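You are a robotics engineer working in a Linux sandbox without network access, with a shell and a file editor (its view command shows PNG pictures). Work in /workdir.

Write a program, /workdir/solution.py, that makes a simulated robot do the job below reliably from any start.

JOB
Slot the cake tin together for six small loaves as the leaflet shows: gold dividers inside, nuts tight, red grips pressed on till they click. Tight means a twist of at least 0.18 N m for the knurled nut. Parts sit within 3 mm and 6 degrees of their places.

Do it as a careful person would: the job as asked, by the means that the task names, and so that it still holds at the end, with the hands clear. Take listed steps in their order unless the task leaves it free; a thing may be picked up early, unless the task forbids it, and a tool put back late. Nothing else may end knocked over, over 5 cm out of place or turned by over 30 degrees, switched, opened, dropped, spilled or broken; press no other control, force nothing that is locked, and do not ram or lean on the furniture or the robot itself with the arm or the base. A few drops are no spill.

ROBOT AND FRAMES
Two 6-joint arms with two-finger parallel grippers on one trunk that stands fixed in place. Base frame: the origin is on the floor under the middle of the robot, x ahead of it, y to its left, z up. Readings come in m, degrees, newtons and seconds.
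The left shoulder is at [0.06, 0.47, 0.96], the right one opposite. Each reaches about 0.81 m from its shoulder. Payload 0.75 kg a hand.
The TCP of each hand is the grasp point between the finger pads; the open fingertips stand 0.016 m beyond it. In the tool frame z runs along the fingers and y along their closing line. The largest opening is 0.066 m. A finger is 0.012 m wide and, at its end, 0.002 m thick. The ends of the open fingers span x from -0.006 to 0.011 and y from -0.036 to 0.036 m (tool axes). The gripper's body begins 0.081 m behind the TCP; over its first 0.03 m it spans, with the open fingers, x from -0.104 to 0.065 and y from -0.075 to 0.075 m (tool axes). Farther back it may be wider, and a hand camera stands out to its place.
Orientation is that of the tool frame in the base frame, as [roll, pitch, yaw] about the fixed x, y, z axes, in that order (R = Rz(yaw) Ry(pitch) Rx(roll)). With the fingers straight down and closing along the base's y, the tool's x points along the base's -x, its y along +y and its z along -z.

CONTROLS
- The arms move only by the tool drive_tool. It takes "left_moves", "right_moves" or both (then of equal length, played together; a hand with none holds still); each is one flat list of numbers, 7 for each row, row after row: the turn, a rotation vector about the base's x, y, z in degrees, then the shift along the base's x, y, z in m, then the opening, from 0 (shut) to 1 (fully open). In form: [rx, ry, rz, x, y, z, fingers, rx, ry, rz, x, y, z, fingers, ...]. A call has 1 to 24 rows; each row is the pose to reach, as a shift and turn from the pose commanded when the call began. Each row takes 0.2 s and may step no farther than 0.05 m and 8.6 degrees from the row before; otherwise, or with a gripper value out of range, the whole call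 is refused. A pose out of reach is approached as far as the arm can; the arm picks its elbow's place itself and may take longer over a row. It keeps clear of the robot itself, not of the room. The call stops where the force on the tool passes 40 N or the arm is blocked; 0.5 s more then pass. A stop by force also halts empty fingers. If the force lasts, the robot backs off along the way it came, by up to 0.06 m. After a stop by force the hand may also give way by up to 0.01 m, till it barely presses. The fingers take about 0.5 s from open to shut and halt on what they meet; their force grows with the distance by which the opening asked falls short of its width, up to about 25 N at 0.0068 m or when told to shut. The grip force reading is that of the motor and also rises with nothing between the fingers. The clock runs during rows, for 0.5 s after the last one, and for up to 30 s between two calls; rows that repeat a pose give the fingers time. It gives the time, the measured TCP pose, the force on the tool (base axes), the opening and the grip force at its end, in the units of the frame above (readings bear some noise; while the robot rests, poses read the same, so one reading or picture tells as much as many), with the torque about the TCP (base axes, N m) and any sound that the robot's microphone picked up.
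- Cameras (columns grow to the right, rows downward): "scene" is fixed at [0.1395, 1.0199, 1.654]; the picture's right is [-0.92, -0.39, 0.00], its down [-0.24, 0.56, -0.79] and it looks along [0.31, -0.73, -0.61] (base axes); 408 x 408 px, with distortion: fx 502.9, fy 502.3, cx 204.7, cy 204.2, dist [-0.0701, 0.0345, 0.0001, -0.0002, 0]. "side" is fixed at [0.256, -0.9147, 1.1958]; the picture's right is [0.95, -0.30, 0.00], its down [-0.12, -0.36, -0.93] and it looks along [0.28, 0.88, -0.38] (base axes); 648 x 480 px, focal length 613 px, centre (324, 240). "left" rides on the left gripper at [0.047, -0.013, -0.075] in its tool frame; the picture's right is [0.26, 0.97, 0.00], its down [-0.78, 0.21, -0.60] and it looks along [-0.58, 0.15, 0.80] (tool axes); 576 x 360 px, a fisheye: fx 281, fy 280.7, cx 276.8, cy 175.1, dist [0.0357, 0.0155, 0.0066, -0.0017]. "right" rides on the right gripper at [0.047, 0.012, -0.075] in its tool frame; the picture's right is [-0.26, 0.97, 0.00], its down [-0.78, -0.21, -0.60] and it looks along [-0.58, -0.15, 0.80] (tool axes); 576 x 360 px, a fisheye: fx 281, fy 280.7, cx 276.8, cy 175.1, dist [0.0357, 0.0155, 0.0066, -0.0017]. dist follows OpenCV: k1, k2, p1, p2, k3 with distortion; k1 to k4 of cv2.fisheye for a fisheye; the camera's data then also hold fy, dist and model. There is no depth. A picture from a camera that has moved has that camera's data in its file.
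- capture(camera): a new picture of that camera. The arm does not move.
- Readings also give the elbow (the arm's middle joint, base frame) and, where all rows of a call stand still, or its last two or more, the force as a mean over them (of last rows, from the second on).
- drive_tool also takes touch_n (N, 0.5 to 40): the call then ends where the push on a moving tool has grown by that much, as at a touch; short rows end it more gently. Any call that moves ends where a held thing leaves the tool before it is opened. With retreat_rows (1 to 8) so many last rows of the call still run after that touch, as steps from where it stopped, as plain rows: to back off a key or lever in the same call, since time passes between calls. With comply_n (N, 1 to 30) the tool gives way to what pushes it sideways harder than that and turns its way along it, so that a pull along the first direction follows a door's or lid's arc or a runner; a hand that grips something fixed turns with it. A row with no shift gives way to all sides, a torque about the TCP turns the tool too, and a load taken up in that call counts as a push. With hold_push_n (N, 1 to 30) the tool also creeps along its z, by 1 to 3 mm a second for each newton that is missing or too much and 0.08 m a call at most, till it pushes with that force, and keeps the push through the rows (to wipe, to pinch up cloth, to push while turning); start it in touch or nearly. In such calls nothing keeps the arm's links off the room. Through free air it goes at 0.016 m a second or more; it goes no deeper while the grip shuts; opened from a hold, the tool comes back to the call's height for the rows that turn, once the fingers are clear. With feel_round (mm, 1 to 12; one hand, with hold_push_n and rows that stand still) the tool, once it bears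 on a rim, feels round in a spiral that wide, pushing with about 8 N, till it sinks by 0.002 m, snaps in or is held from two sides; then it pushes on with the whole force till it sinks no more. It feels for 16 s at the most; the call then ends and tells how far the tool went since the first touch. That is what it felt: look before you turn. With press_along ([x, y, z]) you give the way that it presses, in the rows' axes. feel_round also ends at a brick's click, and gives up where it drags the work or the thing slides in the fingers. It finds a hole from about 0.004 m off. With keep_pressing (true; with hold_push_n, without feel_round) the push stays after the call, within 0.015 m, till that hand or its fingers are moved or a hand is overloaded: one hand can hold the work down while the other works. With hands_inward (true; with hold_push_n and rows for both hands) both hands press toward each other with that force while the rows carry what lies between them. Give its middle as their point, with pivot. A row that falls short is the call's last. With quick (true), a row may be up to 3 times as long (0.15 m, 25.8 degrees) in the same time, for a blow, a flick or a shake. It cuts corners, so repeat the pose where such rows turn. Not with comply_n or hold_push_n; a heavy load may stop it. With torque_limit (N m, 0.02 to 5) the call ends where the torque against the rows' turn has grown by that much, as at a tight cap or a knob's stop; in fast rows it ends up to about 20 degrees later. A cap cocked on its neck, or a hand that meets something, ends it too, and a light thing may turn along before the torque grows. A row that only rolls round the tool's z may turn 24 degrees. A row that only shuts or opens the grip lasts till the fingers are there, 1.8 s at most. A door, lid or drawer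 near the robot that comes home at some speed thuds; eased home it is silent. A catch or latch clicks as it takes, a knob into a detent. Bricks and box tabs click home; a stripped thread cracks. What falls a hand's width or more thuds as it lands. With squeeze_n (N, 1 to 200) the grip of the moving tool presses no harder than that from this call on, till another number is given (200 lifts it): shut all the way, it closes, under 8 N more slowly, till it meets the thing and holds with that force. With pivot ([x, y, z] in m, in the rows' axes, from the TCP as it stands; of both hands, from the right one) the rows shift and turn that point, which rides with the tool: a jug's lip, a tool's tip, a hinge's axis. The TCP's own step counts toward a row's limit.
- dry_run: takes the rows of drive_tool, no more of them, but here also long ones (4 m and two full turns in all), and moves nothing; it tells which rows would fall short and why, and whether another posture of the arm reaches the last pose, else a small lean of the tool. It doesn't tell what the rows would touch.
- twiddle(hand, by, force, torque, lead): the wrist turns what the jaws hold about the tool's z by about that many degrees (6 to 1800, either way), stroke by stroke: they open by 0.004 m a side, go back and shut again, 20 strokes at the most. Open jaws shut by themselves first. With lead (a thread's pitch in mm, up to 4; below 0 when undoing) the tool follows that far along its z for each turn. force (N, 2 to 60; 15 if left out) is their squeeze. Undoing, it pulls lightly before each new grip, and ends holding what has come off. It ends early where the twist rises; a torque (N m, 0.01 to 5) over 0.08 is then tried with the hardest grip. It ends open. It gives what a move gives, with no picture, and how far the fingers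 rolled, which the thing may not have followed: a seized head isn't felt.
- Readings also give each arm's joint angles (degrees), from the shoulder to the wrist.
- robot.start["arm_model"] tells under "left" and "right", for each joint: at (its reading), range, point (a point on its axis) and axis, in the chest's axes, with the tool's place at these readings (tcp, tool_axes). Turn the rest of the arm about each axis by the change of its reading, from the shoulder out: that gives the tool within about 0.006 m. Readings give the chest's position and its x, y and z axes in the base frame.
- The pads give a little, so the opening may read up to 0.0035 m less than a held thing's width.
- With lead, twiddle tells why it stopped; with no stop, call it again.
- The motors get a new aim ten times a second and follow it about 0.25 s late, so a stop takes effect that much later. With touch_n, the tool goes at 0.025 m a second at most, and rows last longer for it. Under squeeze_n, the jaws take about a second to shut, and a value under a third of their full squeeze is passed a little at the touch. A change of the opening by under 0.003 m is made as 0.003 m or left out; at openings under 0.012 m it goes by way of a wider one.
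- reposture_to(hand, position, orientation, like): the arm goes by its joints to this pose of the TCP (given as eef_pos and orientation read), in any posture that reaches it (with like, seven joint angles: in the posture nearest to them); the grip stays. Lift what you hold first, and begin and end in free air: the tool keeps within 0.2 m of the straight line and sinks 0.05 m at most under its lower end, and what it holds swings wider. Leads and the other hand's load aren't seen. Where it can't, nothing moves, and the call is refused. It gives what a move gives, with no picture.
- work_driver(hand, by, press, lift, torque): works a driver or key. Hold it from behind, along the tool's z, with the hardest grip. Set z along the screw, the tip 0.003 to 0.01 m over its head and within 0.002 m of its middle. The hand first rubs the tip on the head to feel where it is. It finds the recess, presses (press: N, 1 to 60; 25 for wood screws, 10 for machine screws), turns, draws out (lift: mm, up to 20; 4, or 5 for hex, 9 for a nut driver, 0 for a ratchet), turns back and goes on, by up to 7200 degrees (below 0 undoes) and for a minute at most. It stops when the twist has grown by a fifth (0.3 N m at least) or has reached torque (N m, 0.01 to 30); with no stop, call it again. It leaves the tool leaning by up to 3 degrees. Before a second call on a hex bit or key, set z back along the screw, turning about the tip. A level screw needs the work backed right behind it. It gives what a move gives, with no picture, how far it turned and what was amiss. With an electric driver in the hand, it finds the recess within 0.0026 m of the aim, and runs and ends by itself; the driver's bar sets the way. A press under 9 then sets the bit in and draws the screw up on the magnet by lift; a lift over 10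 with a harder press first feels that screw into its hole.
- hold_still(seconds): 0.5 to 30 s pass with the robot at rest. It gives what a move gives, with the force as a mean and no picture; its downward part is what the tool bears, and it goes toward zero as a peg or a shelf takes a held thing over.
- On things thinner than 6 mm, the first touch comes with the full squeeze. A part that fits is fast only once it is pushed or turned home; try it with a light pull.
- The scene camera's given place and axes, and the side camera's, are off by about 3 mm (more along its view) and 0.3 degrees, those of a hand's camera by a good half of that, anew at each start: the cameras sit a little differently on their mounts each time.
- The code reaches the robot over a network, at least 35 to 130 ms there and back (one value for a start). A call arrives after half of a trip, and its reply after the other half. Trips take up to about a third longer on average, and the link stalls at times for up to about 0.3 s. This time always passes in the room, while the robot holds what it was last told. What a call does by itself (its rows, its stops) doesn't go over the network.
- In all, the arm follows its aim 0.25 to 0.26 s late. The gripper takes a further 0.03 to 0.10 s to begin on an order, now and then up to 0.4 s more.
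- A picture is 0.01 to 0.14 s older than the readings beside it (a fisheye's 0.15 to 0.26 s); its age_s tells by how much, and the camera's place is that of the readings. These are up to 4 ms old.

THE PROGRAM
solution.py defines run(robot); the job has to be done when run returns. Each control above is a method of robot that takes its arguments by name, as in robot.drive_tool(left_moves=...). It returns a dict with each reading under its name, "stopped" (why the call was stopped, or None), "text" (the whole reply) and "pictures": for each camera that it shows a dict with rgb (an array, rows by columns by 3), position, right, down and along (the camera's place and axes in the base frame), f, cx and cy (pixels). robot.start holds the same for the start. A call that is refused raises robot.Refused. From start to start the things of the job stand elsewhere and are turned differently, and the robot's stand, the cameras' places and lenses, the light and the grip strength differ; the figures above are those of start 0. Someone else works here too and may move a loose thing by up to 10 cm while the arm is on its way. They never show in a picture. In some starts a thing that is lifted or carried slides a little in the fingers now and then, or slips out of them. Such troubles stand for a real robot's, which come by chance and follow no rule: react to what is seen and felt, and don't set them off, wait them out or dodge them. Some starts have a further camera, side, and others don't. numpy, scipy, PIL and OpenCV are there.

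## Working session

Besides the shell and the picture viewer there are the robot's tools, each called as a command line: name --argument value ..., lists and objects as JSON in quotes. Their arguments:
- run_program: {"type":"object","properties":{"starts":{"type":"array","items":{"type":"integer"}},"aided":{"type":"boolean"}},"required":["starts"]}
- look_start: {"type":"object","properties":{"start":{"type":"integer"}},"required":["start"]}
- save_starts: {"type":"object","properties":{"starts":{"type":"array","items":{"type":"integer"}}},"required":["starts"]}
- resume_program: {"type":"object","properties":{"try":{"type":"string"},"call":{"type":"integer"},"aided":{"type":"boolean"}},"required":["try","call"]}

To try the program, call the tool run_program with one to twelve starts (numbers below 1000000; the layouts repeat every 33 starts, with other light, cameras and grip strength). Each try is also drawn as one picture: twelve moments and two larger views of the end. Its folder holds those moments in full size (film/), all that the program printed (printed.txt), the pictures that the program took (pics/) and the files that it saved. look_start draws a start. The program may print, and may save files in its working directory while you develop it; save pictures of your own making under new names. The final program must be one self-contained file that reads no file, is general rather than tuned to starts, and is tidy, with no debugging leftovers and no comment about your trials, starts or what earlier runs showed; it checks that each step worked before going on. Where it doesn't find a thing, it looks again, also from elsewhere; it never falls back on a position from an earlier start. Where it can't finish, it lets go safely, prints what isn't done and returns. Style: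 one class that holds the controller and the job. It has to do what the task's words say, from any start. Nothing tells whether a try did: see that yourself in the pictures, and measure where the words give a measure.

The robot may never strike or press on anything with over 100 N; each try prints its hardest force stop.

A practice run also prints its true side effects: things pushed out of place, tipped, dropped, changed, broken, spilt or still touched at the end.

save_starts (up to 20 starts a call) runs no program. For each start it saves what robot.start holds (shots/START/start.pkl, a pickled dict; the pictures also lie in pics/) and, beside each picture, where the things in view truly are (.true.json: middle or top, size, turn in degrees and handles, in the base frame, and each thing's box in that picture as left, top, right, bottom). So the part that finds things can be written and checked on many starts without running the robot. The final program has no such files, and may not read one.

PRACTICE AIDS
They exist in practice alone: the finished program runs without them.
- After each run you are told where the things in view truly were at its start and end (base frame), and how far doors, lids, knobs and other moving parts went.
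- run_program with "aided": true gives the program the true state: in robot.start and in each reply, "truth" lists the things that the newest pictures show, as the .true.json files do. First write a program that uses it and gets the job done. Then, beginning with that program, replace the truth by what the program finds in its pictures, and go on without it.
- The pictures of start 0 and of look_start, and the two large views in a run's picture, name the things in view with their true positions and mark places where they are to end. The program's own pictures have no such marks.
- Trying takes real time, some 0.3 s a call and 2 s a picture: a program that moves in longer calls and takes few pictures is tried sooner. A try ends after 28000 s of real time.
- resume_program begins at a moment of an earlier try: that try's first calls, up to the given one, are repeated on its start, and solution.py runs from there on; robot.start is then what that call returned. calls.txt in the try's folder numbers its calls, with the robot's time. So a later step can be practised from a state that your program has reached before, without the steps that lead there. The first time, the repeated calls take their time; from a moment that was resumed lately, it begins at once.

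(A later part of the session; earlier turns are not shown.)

```bash
cd /workdir; cat p4_d_tin.py
```

```text
    # ---- turning the tin

    def corner_tracks(self, arm, frames):
        """The ways in which a hand can follow a stud or a nut through these poses of the plate, and how far."""
        others, tracks = self.obstacles(*(body for body in self.bodies if hangs_on(body, self.plate))), []
        walled = any(wall.parent is self.plate for wall in self.small.walls)
        turns = np.array([wrap(yaw_of(frame) - yaw_of(frames[0])) for frame in frames])
        # On a nut the hand turns with the tin, which trails, but keeps clockwise of it: that can only tighten the nut.
        turns -= np.clip(0.7 * turns, 0, 11 * DEG)
        for corner in self.corners:
            points = [apply(frame @ corner.seat, MM * Z) for frame in frames]
            headings = bearing(arm, points[0]) + turns if corner.part else [bearing(arm, point) for point in points]
            shallow = walled and corner.part is None
            for lean, swing in product(range(0, 31 if shallow else 51, 10), range(-100, 61, 20) if corner.part else (-25, 0, 25)):
                tools = [pinch(point, hand_axes(heading + swing * DEG, lean * DEG), (5.5 if walled else 12) * MM)
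                         for point, heading in zip(points, headings)]
                strains = []
                for tool in tools:
                    if effort(arm, tool) > 1 or min(room(tool, 0.04, others, TABLE + WALL_HIGH * walled)) < 5 * MM:
                        break
                    strains.append(effort(arm, tool))
                if len(strains) > 1:
                    cost = max(strains) ** 2 + lean / (25 if shallow else 50) + abs(swing) / 100 + bool(corner.part)
                    width = 2 * (NUT_RADIUS if corner.part else STUD_RADIUS)
                    tracks.append(Record(tools=np.array(tools), count=len(strains), cost=cost, width=width,
                                         opening=width + 0.018, squeeze=12 if corner.part else 200))
        return tracks

    def plan_turn(self, frames):
        """A track for each hand, such that the two take the tin as far as they can through these poses."""
        plans = []
        for left, right in product(*(self.corner_tracks(arm, frames) for arm in self.arms)):
            clear = (hands_gap(left.tools, right.tools) > 0.015) & (left.tools[:, 1, 3] > right.tools[:, 1, 3] - 0.03)
            count = min(left.count, right.count, [*clear, False].index(False))
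            if count > 1:
                plans.append((count, -left.cost - right.cost, (left, right)))
        if not plans:
            raise RuntimeError("can't get both hands on the tin")
        count, _, pair = max(plans, key=lambda plan: plan[:2])
        for track in pair:
            track.tools = track.tools[:count]
        return pair

    def kept_clear(self, frames):
        """Poses of the tin, shifted to the right as far as it takes to clear the small stand and the loose parts."""
        bodies = [self.small, *(part for part in self.loose if part.parent is None and part.local[1, 3] > frames[0][1, 3])]
        points = np.vstack([apply(world(body), body.shape.points) for body in bodies])
        shifts = -np.outer(np.arange(0, 0.06, 2 * MM), Y)
        for frame in frames:
            local = apply(inverse(frame), points - shifts[:, None])
            clear = np.abs(local[..., :2]).max(2).min(1) > PLATE_HALF + 5 * MM
            yield shifted(frame, shifts[clear.argmax()])

    def turn_tin(self, goal, done=lambda: False):
        """Slides the tin towards a pose with both hands, each pinching a stud or a nut."""
        for attempt in range(8):
            start = self.plate.local
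            distance, angle = apart(start, goal)
            if distance < (8 + 2 * attempt) * MM and angle < (5 + attempt) * DEG or done():
                return
            trail = 5 * DEG * np.sign(wrap(yaw_of(goal) - yaw_of(start))) * any(corner.part for corner in self.corners)
            shares = np.linspace(0, 1, int(max(distance / 0.012, angle / (6 * DEG))) + 3)
            frames = [pose(between(start, goal, min(1, 2 * share))[:3, 3], between(start, goal, share))
                      @ flat(0, 0, 0, share * trail) for share in shares]
            holds = list(zip(self.arms, self.plan_turn([start, *self.kept_clear(frames[1:])])))
            if not self.pinch_corners(holds):
                continue
            before = self.hand_line()
            reply = self.drive({arm.side: self.route(arm, [self.plate.local @ inverse(start) @ tool
                                                           for tool in track.tools[1:]], 0.016) for arm, track in holds}, True)
            self.relax(*self.arms)
            self.plate.local = self.hand_line() @ inverse(before) @ self.plate.local
            self.let_go([track.opening for _, track in holds], *self.arms, height=0.06)
            self.loosen(self.plate, planar(9, 4) if reply["stopped"] else planar(3, 1.5))
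            for stand in (self.small, self.large):
                self.loosen(stand, planar(1.5, 0.5))
            self.confirm(self.plate, *self.arms)
        raise RuntimeError("the tin doesn't follow the hands")

    def pinch_corners(self, holds):
        """Shuts hands on studs or nuts, given as (arm, track). False if the tin has moved or they miss."""
        start, arms = self.plate.local, [arm for arm, _ in holds]
        for arm, track in holds:
            arm.opening = track.opening
        self.fly([(arm, shifted(track.tools[0], 0.055 * Z)) for arm, track in holds])
        if not self.confirm(self.plate, *arms) or apart(self.plate.local, start)[0] > 8 * MM:
            return False
        goals = [(arm, self.plate.local @ inverse(start) @ track.tools[0]) for arm, track in holds]
        if self.close_on(goals, [track.width for _, track in holds], [track.squeeze for _, track in holds]):
            return True
        self.let_go([track.opening for _, track in holds], *arms, height=0.06)
        self.loosen(self.plate, planar(3, 1.5))
        self.confirm(self.plate, *arms)
        return False

    def hand_line(self):
        """The level frame between the two hands' pads."""
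        a, b = (apply(arm.hand.local, PAD) for arm in self.arms)
        return flat(*(a + b)[:2] / 2, 0, np.arctan2(*(a - b)[1::-1]))

    def tin_places(self):
        """Places beside the small stand at which the tin can turn, from the nearest to the farthest."""
        side = apply(self.small.local, (self.small.shape.boxes[0, 1, 0], 0, 0))[1]
        return [(max(self.front + back, 0.385), side - SWEEP, TABLE) for back in (0.01, 0.035, 0.06)]

    def present(self, tasks, strain):
        """Turns the tin, where needed, till the left hand can do one of the tasks, and returns that one."""
        for attempt in range(4):
            ready = [task for task in tasks if strain(self.plate.local, task) <= 1]
            if ready:
                return ready[0]
            choices, yaw = [], yaw_of(self.plate.local)
            for frame in self.kept_clear([flat(x, y + nearer, z, yaw + angle * DEG) for (x, y, z), nearer, angle in
                                          product(self.tin_places(), (0, 0.035), range(-170, 171, 10))]):
                angle = wrap(yaw_of(frame) - yaw) / DEG
                strains = np.array([strain(frame, task) for task in tasks])
                gain = np.interp(strains, (0.5, 0.85, 1, 3), (1, 0.8, 0.1, 0)).sum()
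                choices.append((gain - abs(angle + 10) / 250 - 2 * apart(frame, self.plate.local)[0], frame))
            self.turn_tin(max(choices, key=lambda choice: choice[0])[1],
                          lambda: min(strain(self.plate.local, task) for task in tasks) < 0.75)
        raise RuntimeError("can't turn the tin to where the hand reaches")

    def work_pose(self):
        """A pose for the tin in which each arm works along one set of walls."""
        choices = []
        for place, yaw in product(self.tin_places(), range(-60, -34, 5)):
            frame = flat(*place, yaw * DEG)
            cost = sum(self.wall_hold(arm, wall, [frame @ seat]).cost for arm, wall, seat in (
                (self.left, self.small.walls[0], wall_seat(LONG_ROWS[0], False)),
                (self.left, self.small.walls[0], wall_seat(LONG_ROWS[-1], False)),
                (self.right, self.large.walls[0], wall_seat(CROSS_ROWS[0], True)),
                (self.right, self.large.walls[0], wall_seat(CROSS_ROWS[-1], True))))
            choices.append((cost + abs(yaw + 45) / 100 + 6 * max(0, self.front + 0.04 - place[0]), frame))
        return facing(min(choices, key=lambda choice: choice[0])[1], yaw_of(self.plate.local))

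    def make_room(self, work):
        """Clears the table where the tin is going to turn, and where the small stand may have to slide."""
        self.search_loose(lambda: len(self.parts("nut")) >= 4 and len(self.parts("grip")) >= 2, 4)
        centres = np.linspace(self.plate.local[:2, 3], work[:2, 3], 5)
        slide = self.stand_slide(work)

        def in_the_way(part):
            points = apply(world(part), part.shape.points[::4])
            ahead = min(self.board_edge(point - share * slide)[0] for point in points for share in (0, 0.5, 1))
            return (part.parent is None or not part.flat) and (
                length(centres - points[:, None, :2]).min() < SWEEP + 0.01 or (slide.any() and ahead < 8 * MM))

        for _ in range(10):
            blocking = [part for part in self.loose if in_the_way(part)]
            if not blocking:
                break
            self.move_part(blocking[0])
        self.park(self.left)
        short = SWEEP + 3 * MM - off_board(self.large.local, self.large.shape, work[:3, 3])[0]
        short = min(short, 0.037 - apart(self.large.local, self.large.home)[0])
        if short > 4 * MM:
            self.slide_stand(self.right, self.large, self.large.walls[1], -short * self.large.local[:3, 1])
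```

```bash
cd /workdir; cat p4_e_walls.py; cat ed.py
```

```text
    # ---- walls

    def wall_hold(self, arm, wall, frames, surroundings=()):
        """The best hold, in its own frame, of a wall that is to be at these poses, with these points around it."""
        crossing = wall.shape is CROSS_WALL
        choices = []
        for offset, lean, heading in product((-60, -45, -30, -18, 18, 30, 45) if crossing else (-60, -45, -15, 0, 15, 45),
                                             range(0, 41, 8), (0, np.pi)):
            hold = flat(0, 0, 0, heading) @ pinch((offset * MM, 0, WALL_HIGH - 8 * MM), hand_axes(0, lean * DEG), 9 * MM)
            tools = [frame @ hold for frame in frames]
            strain = max(effort(arm, tool) for tool in tools + [shifted(tools[-1], 0.075 * Z), shifted(tools[0], 0.02 * Z)])
            swing = max(abs(wrap(yaw_of(frame) + heading - bearing(arm, frame[:3, 3]))) for frame in frames)
            cost = strain ** 2 + 10 * max(0, strain - 1) + (offset / 50) ** 2 + lean / 80 + swing / 5
            choices.append(Record(tool=hold, strain=strain, cost=cost, tools=tools))
        for choice in sorted(choices, key=lambda choice: choice.cost):
            if all(min(room(tool, WALL_OPENING, points, TABLE)) > 6 * MM for tool, points in zip(choice.tools, surroundings)):
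                return choice
        raise RuntimeError("no room to hold a wall")

    def pinch_wall(self, arm, wall, goal, around_goal):
        """Shuts a hand on a wall's top edge, in a way that also suits the pose to which the wall is to go."""
        for _ in range(4):
            seen = world(wall)
            hold = self.wall_hold(arm, wall, [seen, goal], [self.obstacles(wall), around_goal]).tool
            arm.opening = WALL_OPENING
            self.fly([(arm, shifted(seen @ hold, 0.05 * Z))])
            if self.confirm(wall.parent, arm) and apart(world(wall), seen)[0] < 0.015:
                if self.close_on([(arm, world(wall) @ hold)], 2 * MM):
                    return
                self.let_go(WALL_OPENING, arm, height=0.06)
                self.loosen(wall.parent, planar(3, 1))
        raise RuntimeError("can't get hold of a wall")

    def slide_stand(self, arm, stand, wall, shift):
        """Slides a stand over the table by one of its walls."""
        self.pinch_wall(arm, wall, shifted(world(wall), shift), self.backdrop)
        before, way, lead = arm.hand.local, unit(shift), length(shift) + 3 * MM
        for _ in range(4):
            self.drive({arm.side: self.route(arm, [shifted(before, lead * way)], 8 * MM)}, True)
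            moved = (arm.hand.local - before)[:3, 3] * (1, 1, 0) - 2 * MM * way
            if (shift - moved) @ way < 3 * MM:
                break
            lead += 0.7 * (shift - moved) @ way
        self.relax(arm)
        stand.local = shifted(stand.local, moved)
        self.loosen(stand, planar(4, 2))
        self.let_go(WALL_OPENING, arm, height=0.06)
        self.confirm(stand, arm)

    def stand_slide(self, tin):
        """How far the small stand has to come nearer for the left hand to take its farthest wall."""
        wall = self.small.walls[-1]
        seat = facing(tin @ wall_seat(self.far_first(LONG_ROWS, False, tin)[0], False), yaw_of(world(wall)))
        for distance in (0, *np.arange(0.02, 0.11, 0.01)):
            shift = -distance * self.small.local[:3, 1]
            if self.wall_hold(self.left, wall, [shifted(world(wall), shift), seat]).strain < 0.97:
                break
        return shift

    @staticmethod
    def far_first(rows, crossing, tin):
        return sorted(rows, key=lambda row: -(tin @ wall_seat(row, crossing))[0, 3])

    def lift_wall(self, arm, wall):
        self.pinch_wall(arm, wall, self.plate.local @ wall.seat, self.obstacles(wall))
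        frame = inverse(arm.hand.local) @ world(wall)
        # The pads have squared the wall up between them.
        grasped = apply(inverse(frame), PAD) * (1, 0, 1)
        square = turn(np.cross(frame[:3, 1], np.sign(frame[1, 1]) * Y)) @ frame[:3, :3]
        self.hold(arm, wall, pose(PAD - square @ grasped, square))
        self.loosen(wall, spread(0, 0), anew=True)
        self.rise(0.03, arm, step=8 * MM)
        self.rise(0.06, arm, step=0.02)

    def find_in_hand(self, arm, view):
        """Finds a nut or a grip between the fingers, in the hand's own picture."""
        doubt = np.sqrt(np.diag(self.doubt)[arm.pad.rows])
        for slip in (2.5, 5):
            self.loosen(arm.pad, spread((slip, 0.25, slip), (0.3, slip, 0.3)), anew=True)
            result = self.weigh([view], [arm.held], 2000)
            if result.count.sum() > 8 and result.total > 0.4:
                arm.pad.local = arm.pad.local @ nudge((result.gain @ result.state)[arm.pad.rows])
                break
        self.loosen(arm.pad, doubt, anew=True)

    def see_held(self, arm, *watchers):
        """Looks how a held part sits in the fingers, allowing for more slip till it is found."""
        part = arm.held
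        for attempt in range(3):
            if attempt:
                self.go([(arm, within_reach(arm, shifted(arm.hand.local, 8 * MM * Z) @ flat(0, 0, 0, 3 * DEG)))])
            views = self.views(arm, *watchers)
            if part.name != "wall":
                self.find_in_hand(arm, views[0])
            for slip in (1, 3, 9) if part.name == "wall" else (1, 2):
                self.loosen(self.plate, planar(0.7, 0.2) * (slip if attempt else slip == 1))
                self.loosen(arm.pad, slip * spread((0.7, 0, 0.7), (0, 0.7, 0)))
                result = self.weigh(views, without(self.bodies, part) + [part], 1500 * slip)
                count, share = self.evidence(result, arm.pad)
                if count > 8 and share > (0.5 if watchers else 0.35) and self.evidence(result, self.plate)[1] > 0.4:
                    self.believe(result)
                    return
        raise RuntimeError(f"can't see the {part.name} in the hand")

    def tool_for(self, arm, seat):
        """The tool pose that brings the held part to a place on the plate."""
        return self.plate.local @ seat @ inverse(world(arm.held)) @ arm.hand.local

    def watch(self, watcher, target, tool, heading=None):
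        """Takes a hand to where it sees the target and leaves room for the other hand at and above a tool pose."""
        watcher.opening = OPEN
        poses = [shifted(tool, rise * Z) for rise in (0, 0.06, 0.12)]
        self.fly([(watcher, self.viewpoint(watcher, target, 0.27, heading, 45, poses))], CARRY_HEIGHT)

    def watch_wall(self, watcher, wall, tool):
        goal = self.plate.local @ wall.seat
        heading = yaw_of(facing(goal @ flat(0, 0, 0, np.pi / 2), bearing(watcher, goal[:3, 3])))
        self.watch(watcher, goal[:3, 3] + 0.06 * Z, tool, heading)

    def lower_wall(self, arm, wall):
        """Lowers the held wall into its seat, setting it straight before each narrow place. Returns the height left."""
        tool = self.tool_for(arm, wall.seat)
        self.watch_wall(self.other(arm), wall, tool)
        self.fly([(arm, shifted(tool, 0.098 * Z))], CARRY_HEIGHT)
        gates, blocks = [0.084, 0.074, 0.039] if wall.shape is CROSS_WALL else [0.084, 0.02], 0
        while blocks < len(FEELING):
            self.see_held(arm, self.other(arm))
            tool = self.tool_for(arm, wall.seat @ pose(FEELING[blocks]))
            height = gates.pop(0)
            self.go([(arm, within_reach(arm, shifted(tool, height * Z)))], 0.9 * MM, 0.012, rounds=4)
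            if gates and gates[0] > 0.07:
                continue
            end = gates[0] + 4 * MM if gates else 0
            left = self.lower(arm, shifted(tool, end * Z))
            if left < 4 * MM and not gates:
                return left
            if left >= 4 * MM:
                gates.insert(0, left + end + 6 * MM)
                blocks += 1
        raise RuntimeError("a wall doesn't go down into its place")

    def seat_error(self, wall):
        """Looks at a wall in the tin. Returns how far it stands off its place; the slots leave a cross wall only its height."""
        self.look(*self.arms)
        misses = apply(wall.local, wall.shape.points) - apply(wall.seat, wall.shape.points)
        misses[:, 2] = np.maximum(misses[:, 2], 0)
        return 0.8 * misses[:, 2].max() if wall.shape is CROSS_WALL else length(misses).max()

    def place_wall(self, arm, wall, row):
        seat = self.plate.local @ wall_seat(row, wall.shape is CROSS_WALL)
        wall.seat = inverse(self.plate.local) @ facing(seat, yaw_of(world(wall)))
        for attempt in range(4):
            if wall.parent is self.plate and self.seat_error(wall) < (2.5 + attempt / 4) * MM:
                wall.done = True
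                return
            if arm.held is None:
                self.lift_wall(arm, wall)
            left = self.lower_wall(arm, wall)
            hang(wall, self.plate)
            wall.local = wall.seat @ pose((inverse(wall.seat) @ wall.local)[:3, 3] * X)
            self.loosen(wall, spread((1.5, 0.6, 1.5 + max(0, left) / MM / 2), (1, 0.7, 0.3)), anew=True)
            if wall.shape is CROSS_WALL:
                self.loosen_walls(MM)
                for long_wall in self.small.walls:
                    self.loosen(long_wall, spread((0.5, 0.2, 0), (0.7, 0, 0)))
            self.let_go(0.016, arm, height=0.06)
        raise RuntimeError("a wall doesn't stay in its place")

    def place_walls(self, arm, stand, golden, rows):
        """Moves the silver or the gold walls of a stand into the tin, the far ones first."""
        walls = [wall for wall in stand.walls[::-1] if wall.gold == golden]
        for wall, row in zip(walls, self.far_first(rows, stand is self.large, self.plate.local)):
            if not wall.done:
                self.place_wall(arm, wall, row)

    def walls_offset(self):
        """Looks how far the slotted walls stand from the plate's middle, along the pegs' rows."""
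        self.loosen_walls(1.5 * MM)
        self.look(*self.arms)
        return np.mean([apply(wall.local, WALL_HIGH / 2 * Z)[0] - wall.seat[0, 3] for wall in self.large.walls])

    def centre_walls(self):
        """Slides the slotted walls to the plate's middle, as the pegs don't hold them there."""
        arm = self.right
        wall = min((wall for wall in self.large.walls if wall.gold), key=lambda wall: world(wall)[0, 3])
        tool = world(wall) @ self.wall_hold(arm, wall, [world(wall)] * 2).tool
        self.watch_wall(self.left, wall, tool)
        self.fly([(arm, shifted(tool, 0.06 * Z))])
        for attempt in range(4):
            if abs(self.walls_offset()) < (0.9 + attempt / 4) * MM:
                return
            self.pinch_wall(arm, wall, world(wall), self.backdrop)
            before, first = arm.hand.local, self.walls_offset()
            offset, lead = first, 0
            for _ in range(6):
                if offset * np.sign(first) < 0.4 * MM:
                    break
                lead -= offset + 0.3 * MM * np.sign(first)
                self.drive({arm.side: self.route(arm, [shifted(before, lead * self.plate.local[:3, 0])])}, True)
                offset = self.walls_offset()
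            self.relax(arm)
            self.let_go(0.016, arm, height=0.06)
        raise RuntimeError("the walls don't stay in the plate's middle")
def sub(f,a,b,n=1):
    s=open(f).read(); assert s.count(a)>=1,(f,a); assert n!=1 or s.count(a)==1,(f,a,s.count(a)); open(f,'w').write(s.replace(a,b))
def cut(f,a,b,new):
    "replace from marker a up to (not incl.) marker b; b=None: to the end"
    s=open(f).read(); i=s.index(a); j=len(s) if b is None else s.index(b,i+1); open(f,'w').write(s[:i]+new+s[j:])
```

```bash
cd /workdir; for s in 13 1 29; do echo "--- $s"; grep -nE "slid|turned|move |moved|!!|checkpoint 7" runs/043_start$s/log.txt | cut -c1-170 | head -32; done
```

```text
--- 13
3:  50s #17 move grip [481.6 346.4 747.8] [ 1.6  1.4 -0.2] y-0.3 t90
5:  78s #33  moved True [(array([493.7, 225.1, 755.9]), '[ 1.7  1.1 -0.1] y-0.7 t90')]
6: 100s #49 slid large stand [ -2.4 -36.6  -0. ] got [ -4.  -36.5] 0.8 [ 0.2 -2.6  0.1] y-0.0 t3
7: 144s #89 turned [ 446.9 -132.4] 130 off [1.1 0.2] -1.4 [ 1.  -0.2 -0. ] y-0.4 t0 ['-', '-', '-', '-']
9: 166s #105 slid small stand [-100.    0.   -0.] got [-95.4   6.8] 1.7 [3.2 1.8 0.2] y-0.4 t2
13: 274s #193 slid small stand [61.6 -4.1  0. ] got [57.7 -7.1] -2.4 [1.2 2.1 0. ] y0.2 t2
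23: 523s #414 turned [471.9 -99.6] 79 off [-2.4  5. ] 5.5 [ 0.5  0.5 -0. ] y0.3 t0 ['-', '-', '-', '-']
25: 543s #430 !! RuntimeError nuts:2552/fit_all:2549/fit_nut_on:2685/fit_nut_on:2324/steady:2208/pinch_corners:1898/fly:2654/fly:1409/drive:1367/send:1313
45: 912s #650 turned [471.9 -90.7] -12 off [ 6.  -5.8] 0.6 [-0.1 -0.5 -0. ] y-0.5 t0 ['312@821', '-', '-', '-']
47: 925s #660 !! RuntimeError nuts:2552/fit_all:2549/fit_nut_on:2685/fit_nut_on:2322/fetch:1801/take:1742/rise:1431/go:1424/drive:1367/send:1313
57:1169s #826 turned [471.9 -91.4] -103 off [ 7.1 -4. ] 0.7 [ 0.1 -0.4 -0. ] y-0.1 t0 ['313@821', '-', '-', '-']
64:1414s #990 turned [471.9 -91.3] 167 off [7.1 3.7] 2.0 [ 1.  -0.6 -0. ] y-0.6 t0 ['312@821', '216@821', '232@821', '-']
72:== checkpoint 7 call 1093 t=1592
73:1594s #1095 move grip [462.3 246.4 755.9] [ -8.7 -11.6  -0.1] y3.6 t90
75:1640s #1120  moved True []
82:== checkpoint 7 call 1167 t=1702
83:1760s #1210 turned [496.9 -85.1] 105 off [-3.3  4.1] -0.3 [ 0.6  0.  -0. ] y-0.4 t0 ['313@821', '215@821', '233@821', '46@821']
84:1897s #1260 !! RuntimeError grips:2555/fit_all:2549/fit_grip_on:2656/fit_grip_on:2414/fetch:1803
87:== checkpoint 7 call 1268 t=1909
94:== checkpoint 7 call 1340 t=2039
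--- 1
2:  76s #35 slid large stand [ -2.7 -34.9  -0. ] got [ -3.2 -33.5] 1.3 [ 2.4 -2.6 -0.1] y-0.2 t0
3: 127s #75 turned [397.  -37.3] 135 off [ 2.3 -1.6] -1.1 [ 1.3 -1.9  0. ] y-0.1 t0 ['-', '-', '-', '-']
5: 147s #89 slid small stand [-40.    0.8  -0. ] got [-37.2   2.4] 1.0 [ 0.7 -0.6  0.3] y-0.2 t0
40: 770s #585 turned [422.   -1.3] 77 off [ 3.4 -1.7] 0.9 [ 0.4 -2.   0. ] y0.2 t0 ['-', '-', '-', '106@821']
47: 982s #716 turned [422.   -5.1] -20 off [15.1  4.7] 3.1 [ 0.1 -1.4 -0. ] y-0.2 t0 ['264@821', '-', '-', '105@821']
55:1215s #856 turned [447. -15.] -94 off [5.6 5.8] 3.1 [-0.3 -1.2 -0. ] y0.1 t0 ['264@821', '176@821', '-', '107@821']
62:== checkpoint 7 call 958 t=1397
63:1397s #958 move grip [472.9 273.4 755.9] [-2.1 -0.6 -0.1] y0.2 t90
64:1401s #960  moved False [(array([432.8, 444.8, 748.2]), '[-1.2 -3.2  0.2] y1.0 t90')]
65:1401s #960 move grip [432.8 444.8 748.2] [-1.2 -3.2  0.2] y1.0 t90
67:1438s #978  moved True []
74:== checkpoint 7 call 1020 t=1496
75:1524s #1040 turned [422.   18.4] -81 off [  5.3 -11.6] -0.4 [ 0.3 -1.1 -0. ] y-0.3 t0 ['264@821', '176@821', '198@821', '106@821']
76:1537s #1046 move grip [475.2 272.9 755.9] [ 0.2 -1.1 -0.1] y0.6 t90
77:1545s #1048  moved False []
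78:1561s #1055 move grip [475.3 273.5 755.9] [ 0.3 -0.5 -0.1] y0.5 t90
79:1569s #1057  moved False []
80:1585s #1064 move grip [475.2 273.6 755.9] [ 0.2 -0.4 -0.1] y0.5 t90
81:1593s #1066  moved False []
82:1609s #1073 move grip [475.1 273.8 755.9] [ 0.1 -0.2 -0.1] y0.5 t90
83:1617s #1075  moved False []
84:1633s #1082 move grip [475.1 273.8 755.9] [ 0.1 -0.2 -0.1] y0.6 t90
85:1641s #1084  moved False []
86:1657s #1091 move grip [475.1 273.6 755.9] [ 0.1 -0.4 -0.1] y0.4 t90
87:1665s #1093  moved False []
88:1681s #1100 move grip [475.2 273.7 755.9] [ 0.2 -0.3 -0.1] y0.5 t90
89:1689s #1102  moved False []
90:1706s #1109 move grip [475.2 273.9 755.9] [ 0.2 -0.1 -0.1] y0.5 t90
91:1714s #1111  moved False []
92:1730s #1118 move grip [475.2 273.7 755.9] [ 0.2 -0.3 -0.1] y0.2 t90
93:1738s #1120  moved False []
94:1754s #1127 move grip [475.2 273.8 755.9] [ 0.2 -0.2 -0.1] y0.5 t90
--- 29
2:  58s #21 move nut [375.9 163.4 751.9] [ 1.9  0.4 -0.1] y48.1 t21
4:  86s #40  moved True [(array([415.1, 264.6, 754.8]), '[ 2.1 -0.4 -0.2] y78.0 t0')]
5: 107s #57 slid large stand [ -0.8 -36.3  -0. ] got [  0.1 -35.1] 0.6 [ 1.4 -2.2 -0. ] y-0.7 t0
6: 137s #80 turned [397.3 -34.1] 135 off [ 9.8 -1.5] -3.2 [ 1.1 -1.5  0. ] y-0.2 t0 ['-', '-', '-', '-']
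8: 159s #95 slid small stand [-40.    0.1  -0. ] got [-40.1   3.1] 0.7 [ 1.4 -2.5  0.4] y0.4 t0
25: 736s #529 turned [422.3  -7.8] 74 off [ 4.2 -0.2] 1.7 [ 0.6 -2.1 -0. ] y0.3 t0 ['-', '-', '-', '100@821']
27: 765s #551 !! RuntimeError nuts:2552/fit_all:2549/fit_nut_on:2685/fit_nut_on:2326/carry:2651/carry:1419/fly:2654/fly:1409/drive:1367/send:1313
38:1008s #702 turned [422.3  -0.9] -16 off [ 6.9 -7.2] -0.4 [ 0.2 -1.2 -0. ] y-0.0 t0 ['86@821', '-', '-', '99@821']
47:1254s #843 turned [447.3 -18.5] -96 off [8.6 8.6] 2.3 [-0.1 -0.9 -0. ] y-0.4 t0 ['86@821', '253@821', '-', '103@821']
54:== checkpoint 7 call 949 t=1449
55:1449s #949 move grip [563.  369.1 756. ] [2.  0.1 0. ] y-0.1 t90
57:1481s #968  moved True [(array([406.8, 371.8, 756. ]), '[-0.2 -0.2 -0. ] y0.1 t90')]
58:1481s #968 move grip [406.8 371.8 756. ] [-0.2 -0.2 -0. ] y0.1 t90
59:1486s #970  moved False [(array([446.2, 222.9, 755.6]), '[ 4.2 -1.1 -0.4] y-0.4 t90')]
60:1486s #970 move grip [446.2 222.9 755.6] [ 4.2 -1.1 -0.4] y-0.4 t90
62:1522s #989  moved True [(array([455. , 247.6, 755.8]), '[ 0.  -0.4 -0.2] y-0.1 t90')]
63:1522s #989 move grip [455.  247.6 755.8] [ 0.  -0.4 -0.2] y-0.1 t90
65:1561s #1008  moved True []
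72:== checkpoint 7 call 1053 t=1620
73:1681s #1096 turned [447.3  -7.8] -64 off [ 11.7 -10.5] -2.7 [ 0.1 -1.3 -0. ] y-0.6 t0 ['87@821', '253@821', '278@821', '103@821']
74:1690s #1100 move grip [406.9 371.7 756. ] [-0.1 -0.3  0. ] y-0.1 t90
76:1730s #1119  moved True []
77:1867s #1171 !! RuntimeError grips:2555/fit_all:2549/fit_grip_on:2656/fit_grip_on:2414/fetch:1803
80:== checkpoint 7 call 1179 t=1880
87:== checkpoint 7 call 1219 t=1932
```

```bash
cd /workdir; cat p3_parts.py | sed -n 1,111p; cat sim.py | head -60
```

```text
# --------------------------------------------------------------- the parts

TABLE = 0.74
PLATE_HALF, PLATE_THICK, WALL_FOOT = 0.12, 2.5 * MM, 3.8 * MM
STUD_AT, STUD_TOP, STUD_RADIUS = (0.099, 0.099), 0.084, 3 * MM
PEG_AT, PEG_HIGH = 0.108, 18 * MM
WALL_HALF, WALL_HIGH = 0.114, 0.07
LONG_ROWS, CROSS_ROWS = (-0.09, 0.0, 0.09), (-0.09, -0.03, 0.03, 0.09)
SLOT_HALF, SLOT_DEEP, SLOT_MOUTH = 1.5 * MM, 0.035, 3 * MM
BOARD_THICK = 8 * MM
NUT_SEAT = 0.0813
SWEEP = 0.177  # room that the plate needs to turn


def wall_shape(slots, upward):
    """A wall along x, standing on its origin."""
    half, gap = MM * Y, SLOT_HALF + SLOT_MOUTH
    cut, whole, out = (WALL_HIGH, 0, Z) if upward else (0, WALL_HIGH, -Z)
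    root = cut - out[2] * SLOT_DEEP
    lines = [line((-WALL_HALF + MM, 0, whole), (WALL_HALF - MM, 0, whole), half, -out, 0.5 if upward else 1)]
    lines += [line((end * WALL_HALF, 0, MM), (end * WALL_HALF, 0, WALL_HIGH - MM), half, end * X) for end in (-1, 1)]
    for slot in slots:
        lines.append(line((slot, 0, root + out[2] * MM), (slot, 0, cut - out[2] * 4 * MM), half, strip=SLOT_HALF * X))
    boxes = [((-WALL_HALF, -MM, min(root, whole)), (WALL_HALF, MM, max(root, whole)))]
    ends = [-WALL_HALF - SLOT_HALF, *slots, WALL_HALF + SLOT_HALF]
    for a, b in zip(ends, ends[1:]):
        lines.append(line((a + gap, 0, cut), (b - gap, 0, cut), half, out, 1 if upward else 0.5))
        boxes.append(((a + SLOT_HALF, -MM, min(root, cut)), (b - SLOT_HALF, MM, max(root, cut))))
    return make_shape(lines, boxes)


def wall_seat(row, crossing):
    """The place of a wall on the plate."""
    return flat(row, 0, WALL_FOOT, 90 * DEG) if crossing else flat(0, row, WALL_FOOT)


def plate_shape():
    """The floor plate, on the table under its origin; the side walls run along x."""
    slab = (-PLATE_HALF, -PLATE_HALF, 0), (PLATE_HALF, PLATE_HALF, PLATE_THICK)
    lines, boxes = sheet_rim(*slab, 2, warmth=1), [slab]
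    for x in (-PEG_AT, PEG_AT):
        for y in LONG_ROWS:
            for side in (-3.5 * MM, 3.5 * MM):
                peg = (x - 4 * MM, y + side - 2 * MM, PLATE_THICK), (x + 4 * MM, y + side + 2 * MM, PEG_HIGH)
                boxes.append(peg)
    rods = [(i * STUD_AT[0], j * STUD_AT[1], 4 * MM, STUD_TOP - MM, STUD_RADIUS, 1.0) for i in (-1, 1) for j in (-1, 1)]
    return make_shape(lines, boxes, rods)


def stand_shape(half, rows, clip_at):
    """A stand, on the table under its origin, with clips for walls that run along x."""
    board = (-half[0], -half[1], 0), (half[0], half[1], BOARD_THICK)
    lines, boxes = sheet_rim(*board, 2, trust=0.7), [board]
    for y in rows:
        for x in (-clip_at, clip_at):
            boxes.append(((x - 8 * MM, y - 5 * MM, BOARD_THICK), (x + 8 * MM, y + 5 * MM, 0.028)))
    return make_shape(lines, boxes)


LONG_WALL, CROSS_WALL = wall_shape(CROSS_ROWS, True), wall_shape(LONG_ROWS, False)
PLATE = plate_shape()
SMALL_ROWS, LARGE_ROWS = (0.02, 0.075, 0.13), (-0.09, -0.03, 0.03, 0.09)
SMALL_STAND, LARGE_STAND = stand_shape((0.135, 0.16), SMALL_ROWS, 0.06), stand_shape((0.16, 0.135), LARGE_ROWS, 0.05)


def off_board(frame, shape, place):
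    """How far a place lies outside the outline of a stand's board or the plate, and the way out in its axes."""
    local = apply(inverse(frame), place)[:2]
    beyond = np.abs(local) - shape.boxes[0, 1, :2]
    return length(beyond) if beyond.min() > 0 else beyond.max(), np.sign(local) * (beyond == beyond.max())


def seen_colours(views, points, solids):
    """The logarithms of the colours that each view shows at some points; not a number where it can't see them."""
    colours = []
    for view in views:
        camera = world(view.node)
        pixels = project(view.shot, apply(inverse(camera), points))
        seen = (in_picture(view.shot, pixels) & (pick_up(view.free, pixels[None])[0] > 0.99)
                & ~hidden(camera[:3, 3], points, solids + view.solids))
        colours.append(np.where(seen[:, None], np.log(pick_up(view.smooth, pixels[None])[0] + 10), np.nan))
    return np.array(colours)


def peg_darkness(views, frame, solids):
    """How much darker than the plate beside them the two middle pairs of pegs look, if the plate lies so."""
    found = []
    for x in (-PEG_AT, PEG_AT):
        pegs = [(x, y * MM, z * MM) for y in (-3.5, 3.5) for z in (4, 8, 12)]
        beside = [(x - np.sign(x) * 4 * MM, y * MM, PLATE_THICK) for y in (-45, -35, -25, 25, 35, 45)]
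        for light in seen_colours(views, apply(frame, pegs + beside), solids).mean(2):
            if not np.isnan(light).any():
                found.append(np.median(light[6:]) - np.sort(light[:6])[:2].mean())
    return found


def goldness(views, walls, solids):
    """For each wall, how much yellower than the others it looks."""
    face = np.array([(x * MM, 0, z * MM) for x in (-102, -75, -45, -15, 15, 45, 75, 102) for z in (45, 53, 61)])
    total = np.zeros(len(walls))
    for view in views:
        sights = np.array([unit(apply(inverse(world(wall)), world(view.node)[:3, 3]))[1] for wall in walls])
        points = np.vstack([apply(world(wall), face + np.sign(side) * MM * Y) for wall, side in zip(walls, sights)])
        colours = seen_colours([view], points, solids)[0]
        yellow = np.ma.masked_invalid(colours[:, 0] - colours[:, 2]).reshape(len(walls), -1)
        plain = (yellow.count(1) > 5) & (np.abs(sights) > 0.15)
        if plain.sum() > 1:
            yellow = np.ma.median(yellow[plain], 1)
            total[plain] += yellow - yellow.mean()
    return total
exec(open('/workdir/mock.py').read())
_d=open('/workdir/dev.py').read(); exec(_d[_d.index('def scene_from_truth'):_d.index('def start')])
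find_mount=lambda shot,gap,given:given
class Sim(TinFitter):
    """belief = truth, no pictures; checks plans and clearances"""
    def setup(self,s):
        self.s=s; self.T=truth(s); self.notes=[]; self.robot.watch=self.monitor; self.worst={}; self.stage=''
    def say(self,t): self.notes.append(t)
    def survey(self):
        plate,small,large,walls=scene_from_truth(self.T)
        self.plate.local,self.small.local,self.large.local=plate.local,small.local,large.local
        self.bodies=[self.small,*self.small.walls,self.large,*self.large.walls,self.plate]
        for w,g in zip(self.small.walls+self.large.walls,(0,1,0,1,0,1,0)): w.gold=bool(g)
        self.small.home,self.large.home=small.local,large.local
        src=open('/workdir/p4_b_survey.py').read(); src=src[src.index('        self.front ='):src.index('    def tell_pegs')]
        import textwrap; exec(textwrap.dedent(src),globals(),dict(self=self)) if 0 else exec('def f(self):\n'+src+'\nf(self)',dict(globals(),self=self))
        for t in self.T:
            if 'nut' in t['name'] or 'grip' in t['name']:
                nut='nut' in t['name']; c=np.array(t['centre']); tilt=t['tilt']*DEG; out,h=self.board_edge(c)
                if nut: A=turn(h*Z)@turn(tilt*Y)
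                else: A=turn(t['yaw']*DEG*Z)@turn(tilt*X)
                p=make_node(pose(c,A),None,NUT if nut else GRIP,'nut' if nut else 'grip'); p.flat=t['tilt']%90<3 or t['tilt']%90>87; p.range=0.2
                if out<0: hang(p,self.small)
                self.loose.append(p)
    def look(self,*a): return None
    def take_weight(self,arms): pass
    def has_lost(self,a): return False
    def walls_offset(self): self.offs=getattr(self,'offs',[2,2,0,0]); return self.offs.pop(0)*MM
    def carry(self,arm,goal):
        self.carried=1; TinFitter.carry(self,arm,goal)
    def fly(self,goals,height=CLEAR_HEIGHT):
        if getattr(self,'carried',0): self.say('h%.0f'%(1000*height))
        self.carried=0; TinFitter.fly(self,goals,height)
    def set_nut(self,c): TinFitter.set_nut(self,c); self.say('nut%.1f'%effort(self.left,self.stud_tool(self.plate.local,c))); return True
    def screw_down(self,c):
        try: TinFitter.screw_down(self,c)
        except RuntimeError: pass
        return True
    def press(self,arm,c): tool=arm.hand.local; self.say('press(%.0f,%.1f)'%(angle_between(tool[:3,2],-Z)/DEG,effort(arm,tool))); return True
    def views(self,*a,**k): return []
    def confirm(self,*a): return True
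    def see_held(self,*a): return True
    def search_loose(self,wanted,most=None): return wanted()
    def look_again(self,part):
        if part.parent is self.small and getattr(part,'dropped',0):
            F=world(part); tilt=angle_between(F[:3,2],Z)/DEG
            if part.name=='nut': F=flat(*F[:2,3],TABLE+BOARD_THICK+NUT_HALF)
            else:
                q=0 if tilt<33 else 2 if tilt>147 else np.sign(F[2,1])
                F=flat(*F[:2,3],TABLE+BOARD_THICK+GRIP_HALF[2-int(q%2)],yaw_of(F))@pose(axes=turn(q*np.pi/2*X))
                self.say('roll%.0f'%tilt)
            part.local=inverse(self.small.local)@F; part.flat=True; part.dropped=0
        return part
    def set_down(self,arm,*a): arm.held.dropped=1; self.say('move_'+arm.held.name); return TinFitter.set_down(self,arm,*a)
    def close_on(self,goals,width,squeeze=200):
        TinFitter.close_on(self,goals,width,squeeze)
        for a,g in goals:
            d=apart(a.hand.local,g)
            if d[0]>2*MM: self.say('MISS%.0f'%(d[0]/MM))
        return True
```

```bash
cd /workdir; ls runs | tail -42 | tr '\n' ' '; echo; grep -nE "left the tool|Trouble|slipped" runs/03[6-9]*/log.txt runs/04*/log.txt | grep -v "get hold of a grip" | cut -c1-170
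```

```text
017_start0 018_start0 019_start0 020_start0 021_start0 022_start0 023_start0 024_start0 025_start0 026_start0 027_start0 028_start0 029_start0 030_start0 031_start0 032_start0 033_start0 034_start0 035_start0 036_start1 036_start12 036_start13 036_start29 036_start3 036_start7 037_start1 037_start12 037_start13 037_start29 037_start3 037_start7 038_start13 039_start29 040_start7 041_start13 042_start7 043_start1 043_start12 043_start13 043_start29 043_start3 043_start7 
runs/037_start13/log.txt:2:   [stop] 66s row 24 (left hand): the held thing left the tool; the commanded 
runs/037_start13/log.txt:3:CRASH 66s RuntimeError('a move was stopped: stopped in row 24 (left hand): the held thing left the tool; the commanded pose is now the measured
runs/037_start29/log.txt:23:   [stop] 475s row 4 (right hand): the held thing left the tool; the commanded 
runs/037_start29/log.txt:24:CRASH 475s RuntimeError('a move was stopped: stopped in row 4 (right hand): the held thing left the tool; the commanded pose is now the measur
runs/037_start3/log.txt:29:   [stop] 627s row 14 (left hand): the held thing left the tool; the commanded 
runs/037_start7/log.txt:41:   [stop] 1040s row 6 (left hand): the held thing left the tool; the commanded p
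runs/037_start7/log.txt:43:CRASH 1041s RuntimeError('a move was stopped: stopped in row 6 (left hand): the held thing left the tool; the commanded pose is now the measure
runs/043_start13/log.txt:24:   [stop] 542s row 1 (left hand): the held thing left the tool; the commanded p
runs/043_start13/log.txt:26:Trouble: the nut has slipped out of the fingers
runs/043_start13/log.txt:46:   [stop] 924s row 3 (left hand): the held thing left the tool; the commanded p
runs/043_start13/log.txt:48:Trouble: the nut has slipped out of the fingers
runs/043_start29/log.txt:26:   [stop] 764s row 9 (left hand): the held thing left the tool; the commanded p
runs/043_start29/log.txt:28:Trouble: the nut has slipped out of the fingers
runs/043_start3/log.txt:19:   [stop] 513s row 7 (left hand): the held thing left the tool; the commanded p
runs/043_start3/log.txt:21:Trouble: the nut has slipped out of the fingers
```

```bash
cd /workdir; for s in 7 13 29; do echo "--- $s"; tail -8 runs/037_start$s/log.txt | cut -c1-200; done; cat p4_f_nuts.py
```

```text
--- 7
 986s #695    6.2 6.2 5.5 4.8 4.0 3.0 2.0 -157:13/9 -150:8/9 -144:20/16 -139:20/17 -134:29/28 -132:31/28 | z 1.3 twist 0.25 walk [1.7 3.2 0. ] gap 24.0
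 989s #700 nut True ['309@821', '1@821', '222@821', '-'] [-0.1 -3.7 -0. ] y0.5 t0
1021s #723 turned [385.  -51.5] 99 off [3.2 0.9] -0.0 [ 0.2 -3.6 -0. ] y0.4 t0 ['309@821', '2@821', '222@821', '-']
1021s #723 move nut [328.9 311.4 753.8] [ -0.1 -11.6   2.8] y-6.0 t19
   [stop] 1040s row 6 (left hand): the held thing left the tool; the commanded p
   [sound] 1040s #734 thud, thud
CRASH 1041s RuntimeError('a move was stopped: stopped in row 6 (left hand): the held thing left the tool; the commanded pose is now the measured one') script:2454/nuts:2345/fit_nut_on:2423/fit_nut_on:
end calls 735 t 1041.2
--- 13
  45s #16 move grip [480.  347.3 747.9] [ 0.   2.3 -0.1] y-0.3 t90
   [stop] 66s row 24 (left hand): the held thing left the tool; the commanded 
CRASH 66s RuntimeError('a move was stopped: stopped in row 24 (left hand): the held thing left the tool; the commanded pose is now the measured one') script:2454/prepare:2319/make_room:1911/move_part:
end calls 30 t 66.3
--- 29
grid [-0.5 -0.   0.2] max 1.0
 408s #314  lowered left -0.1 F [-3.  -3.6  7.4]
 412s #318  seat err 1.0 [ 0.4 -0.5 -0.6  0.2 -0.1 -0.1] true [ 1.2 -0.9 -0.8] y0.1 t0 | plate [ 2. -1.  0.] y0.2 t0
 457s #358  lowered left 0.1 F [-0.3 -0.7  6. ]
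 461s #362  seat err 1.8 [ 0.1 -1.2 -0.4  0.2  0.  -0.2] true [ 1.9 -0.8 -0.6] y0.0 t0 | plate [ 2.5 -1.5  0. ] y0.2 t0
   [stop] 475s row 4 (right hand): the held thing left the tool; the commanded 
CRASH 475s RuntimeError('a move was stopped: stopped in row 4 (right hand): the held thing left the tool; the commanded pose is now the measured one') script:2454/cross_walls:2341/place_wall:2063/lift
end calls 372 t 475.4

    # ---- nuts

    def stud_tool(self, frame, corner, above=0.0):
        """The upright tool pose that holds a nut so far above the beginning of a stud's thread."""
        place = apply(frame @ corner.seat, (THREAD + above + NUT_HOLD) * Z)
        return pose(place, hand_axes(bearing(self.left, place)))

    def stud_strain(self, frame, corner):
        """How awkward it is to work at a stud; beyond the table's edge, a push on it would tip the tin."""
        tool = self.stud_tool(frame, corner, 0.015)
        return max(effort(self.left, tool), 1 + (self.front - 0.06 - tool[0, 3]) / 0.04)

    def choose_nut_hold(self, nut):
        holds = [hold for hold in self.part_holds(nut, (0,)) if nut.flat and hold.raised < MM]
        for hold in holds:
            hold.tool = pose(world(nut)[:3, 3] + NUT_HOLD * Z - MM * hold.tool[:3, 0], hold.tool)
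        return min(holds, key=lambda hold: hold.cost, default=None)

    def steady(self, tools):
        """Has the right hand hold the tin by a corner, well clear of these poses of the left hand."""
        arm = self.right
        for _ in range(3):
            start, choices = self.plate.local, []
            for track in self.corner_tracks(arm, [start, start]):
                gap = min(hands_gap(shifted(track.tools[0], rise * Z), tools).min() for rise in (0, 0.06))
                if gap > 0.012:
                    choices.append((track.cost - 4 * apart(track.tools[0], tools[0])[0] + 0.01 / gap, track))
            if not choices:
                break
            track = min(choices, key=lambda choice: choice[0])[1]
            # So light a squeeze would slip before it could undo a nut.
            track.squeeze = 8 if track.width > NUT_RADIUS else track.squeeze
            if self.pinch_corners([(arm, track)]):
                return
        raise RuntimeError("can't hold the tin still")

    def upright(self, place, angle, ahead=0.0):
        """The left arm's joint readings with the tool upright, its last joint at an angle and a place so far along its x."""
        arm = self.left
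        for shift in (ahead, 0):
            joints = np.r_[joints_for(arm, pose(place, hand_axes(bearing(arm, place))))[:5], angle]
            place = place - shift * true_pose(arm, joints, arm.errors)[:3, 0]
        return joints

    def roll(self, joints, fast, **options):
        """Turns the left hand's last joint, which shakes the other joints' play out. Fast rows may do nothing but roll."""
        arm = self.left
        last = self.aim_for(arm, joints, 0)
        count = int(abs(last - arm.aim)[5] / ((23 if fast else 7) * DEG)) + 2
        aims = np.linspace(np.r_[last[:5], arm.aim[5]], last, count) if fast else np.linspace(arm.aim, last, count)[1:]
        reply = self.send({arm.side: [*aims, last]}, True, **options)
        arm.slack[:5] = 0
        return reply

    def set_nut(self, corner):
        """Sets the held nut on a stud. True if it has sunk on to the thread."""
        arm, nut = self.left, self.left.held
        for height in (0.014, *[0.007] * 8):
            self.see_held(arm)
            miss = apply(self.plate.local @ corner.seat, THREAD * Z) - world(nut)[:3, 3]
            tool = shifted(arm.hand.local, miss)
            tool = pose(tool[:3, 3], turn(np.cross(tool[:3, 2], -Z)) @ tool[:3, :3])
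            self.go([(arm, shifted(tool, height * Z))], 0.7 * MM, 0.012)
            if height < 0.01 and abs(self.lower(arm, shifted(tool, -3 * MM * Z), 6 * MM) - 3 * MM) < 2.2 * MM:
                return True
        return False

    def regrip(self, nut, squeeze, ahead, above):
        """Lets go of a nut on its stud, turns the hand back, and takes the nut so far along and below the TCP."""
        arm = self.left

        def goal():
            return true_pose(arm, self.upright(world(nut)[:3, 3] + above * Z, -STROKE, ahead), arm.errors)

        if arm.opening == 0:
            place = apply(arm.hand.local, arm.ahead * X)
            self.loosen(self.plate, planar(0.5, 0.2) * length((place - world(nut)[:3, 3])[:2]) / MM)
            self.fingers(NUT_OPENING, arm)
            self.roll(self.upright(np.r_[place[:2], goal()[2, 3]], -STROKE, ahead), True)
            self.learn_lag(arm)
        for _ in range(3):
            self.loosen(self.plate, planar(1, 0.4))
            self.loosen(nut, spread((0, 0, 0.5), 0))
            self.confirm(self.plate, arm)
            miss = np.abs(goal() - arm.hand.local)[:3, 3]
            if miss.max() > 7 * MM:
                arm.opening = NUT_OPENING
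                self.rise(max(0, 0.03 + (goal() - arm.hand.local)[2, 3]), arm)
                self.fly([(arm, shifted(goal(), 0.03 * Z))])
                self.confirm(self.plate, arm)
                self.close_on([(arm, goal())], 2 * NUT_RADIUS, squeeze)
            else:
                if np.any(miss > MM * np.array([1.5, 1.5, 2])):
                    self.go([(arm, goal())], 1.2 * MM, rounds=3)
                self.fingers(0, arm, squeeze=squeeze)
            if abs(arm.gap - 0.025) < 4 * MM:
                arm.ahead = ahead
                return
            self.let_go(NUT_OPENING, arm)
            self.loosen(self.plate, planar(4, 2))
        self.fallen.append(nut)
        raise RuntimeError("can't get hold of a nut on its stud")

    def screw(self, nut, angle, fast=False, **options):
        """Turns the nut in the left hand about its stud, till the last joint is at an angle."""
        arm, before = self.left, self.left.joints[5]
        reply = self.roll(self.upright(arm.axis, angle, arm.ahead * (not fast)), fast, **options)
        height = nut.local[2, 3] - (arm.joints[5] - before) / (2 * np.pi) * PITCH
        nut.local = pose((*nut.local[:2, 3], max(NUT_SEAT, height)))
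        return reply

    def tighten(self, nut):
        """One slow stroke with the hardest grip, in small steps once the nut bites. Returns the twist that it has borne."""
        arm, last, most, free = self.left, 0, 0, False
        self.regrip(nut, 200, 2.2 * MM, NUT_HOLD)
        arm.axis = apply(arm.hand.local, arm.ahead * X)
        while most < TIGHT_TWIST and last > most - 0.08 and arm.aim[5] < STROKE - 3 * DEG:
            step = 84 if free else np.interp(last, (0.1, 0.2), (6.5, 2.5))
            reply = self.screw(nut, min(STROKE, (arm.aim - arm.bias)[5] + step * DEG), **{"torque_limit": 0.07} if free else {})
            twist = 0 if reply["stopped"] else reply["left_wrist_torque"][2] - WRIST_FRICTION
            last, most, free = twist, max(most, min(last + 0.02, twist)), twist < 0.06 and not reply["stopped"]
            if arm.gap < 0.021 or length((apply(arm.hand.local, arm.ahead * X) - arm.axis)[:2]) > 5 * MM:
                break
        return most

    def screw_down(self, nut):
        """Runs the nut down and tightens it. True once it sits on the walls and has borne the twist."""
        arm, twists = self.left, []
        if arm.opening == 0:
            self.fingers(0, arm, squeeze=LIGHT_SQUEEZE)
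            arm.axis, arm.ahead = arm.hand.local[:3, 3], 0
            self.screw(nut, STROKE, True, torque_limit=0.17)
        for _ in range(16):
            if nut.local[2, 3] > NUT_SEAT + 2 * MM:
                self.regrip(nut, LIGHT_SQUEEZE, 0.7 * MM, NUT_HOLD + MM)
                arm.axis = world(nut)[:3, 3] + (NUT_HOLD + MM) * Z
                self.screw(nut, STROKE, True, torque_limit=0.17)
            else:
                twists.append(self.tighten(nut))
                if max(twists) > TIGHT_TWIST or sum(twist > 0.85 * TIGHT_TWIST for twist in twists) > 2:
                    return True
        return False

    def fit_nut_on(self, corner):
        arm = self.left
        if corner.part is None:
            self.fetch("nut", self.choose_nut_hold)
        tool = self.stud_tool(self.plate.local, corner)
        self.steady(np.array([tool @ flat(0, 0, 0, angle * DEG) for angle in range(0, 360, 30)]))
        if corner.part is None:
            self.carry(arm, shifted(self.stud_tool(self.plate.local, corner) @ flat(0, 0, 0, -100 * DEG), 0.025 * Z))
            if not self.set_nut(corner):
                raise RuntimeError("a nut doesn't go on to its stud")
            self.install(arm.held, corner)
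            arm.held = None
        else:
            arm.opening = NUT_OPENING
            self.fly([(arm, shifted(tool, 0.05 * Z))])
        corner.done = self.screw_down(corner.part)
        self.relax(*self.arms)
        self.let_go(NUT_OPENING, *self.arms, height=0.06)
        self.loosen(self.plate, planar(2, 1))
        self.confirm(self.plate, *self.arms)
        if not corner.done:
            raise RuntimeError("a nut doesn't get tight")
```

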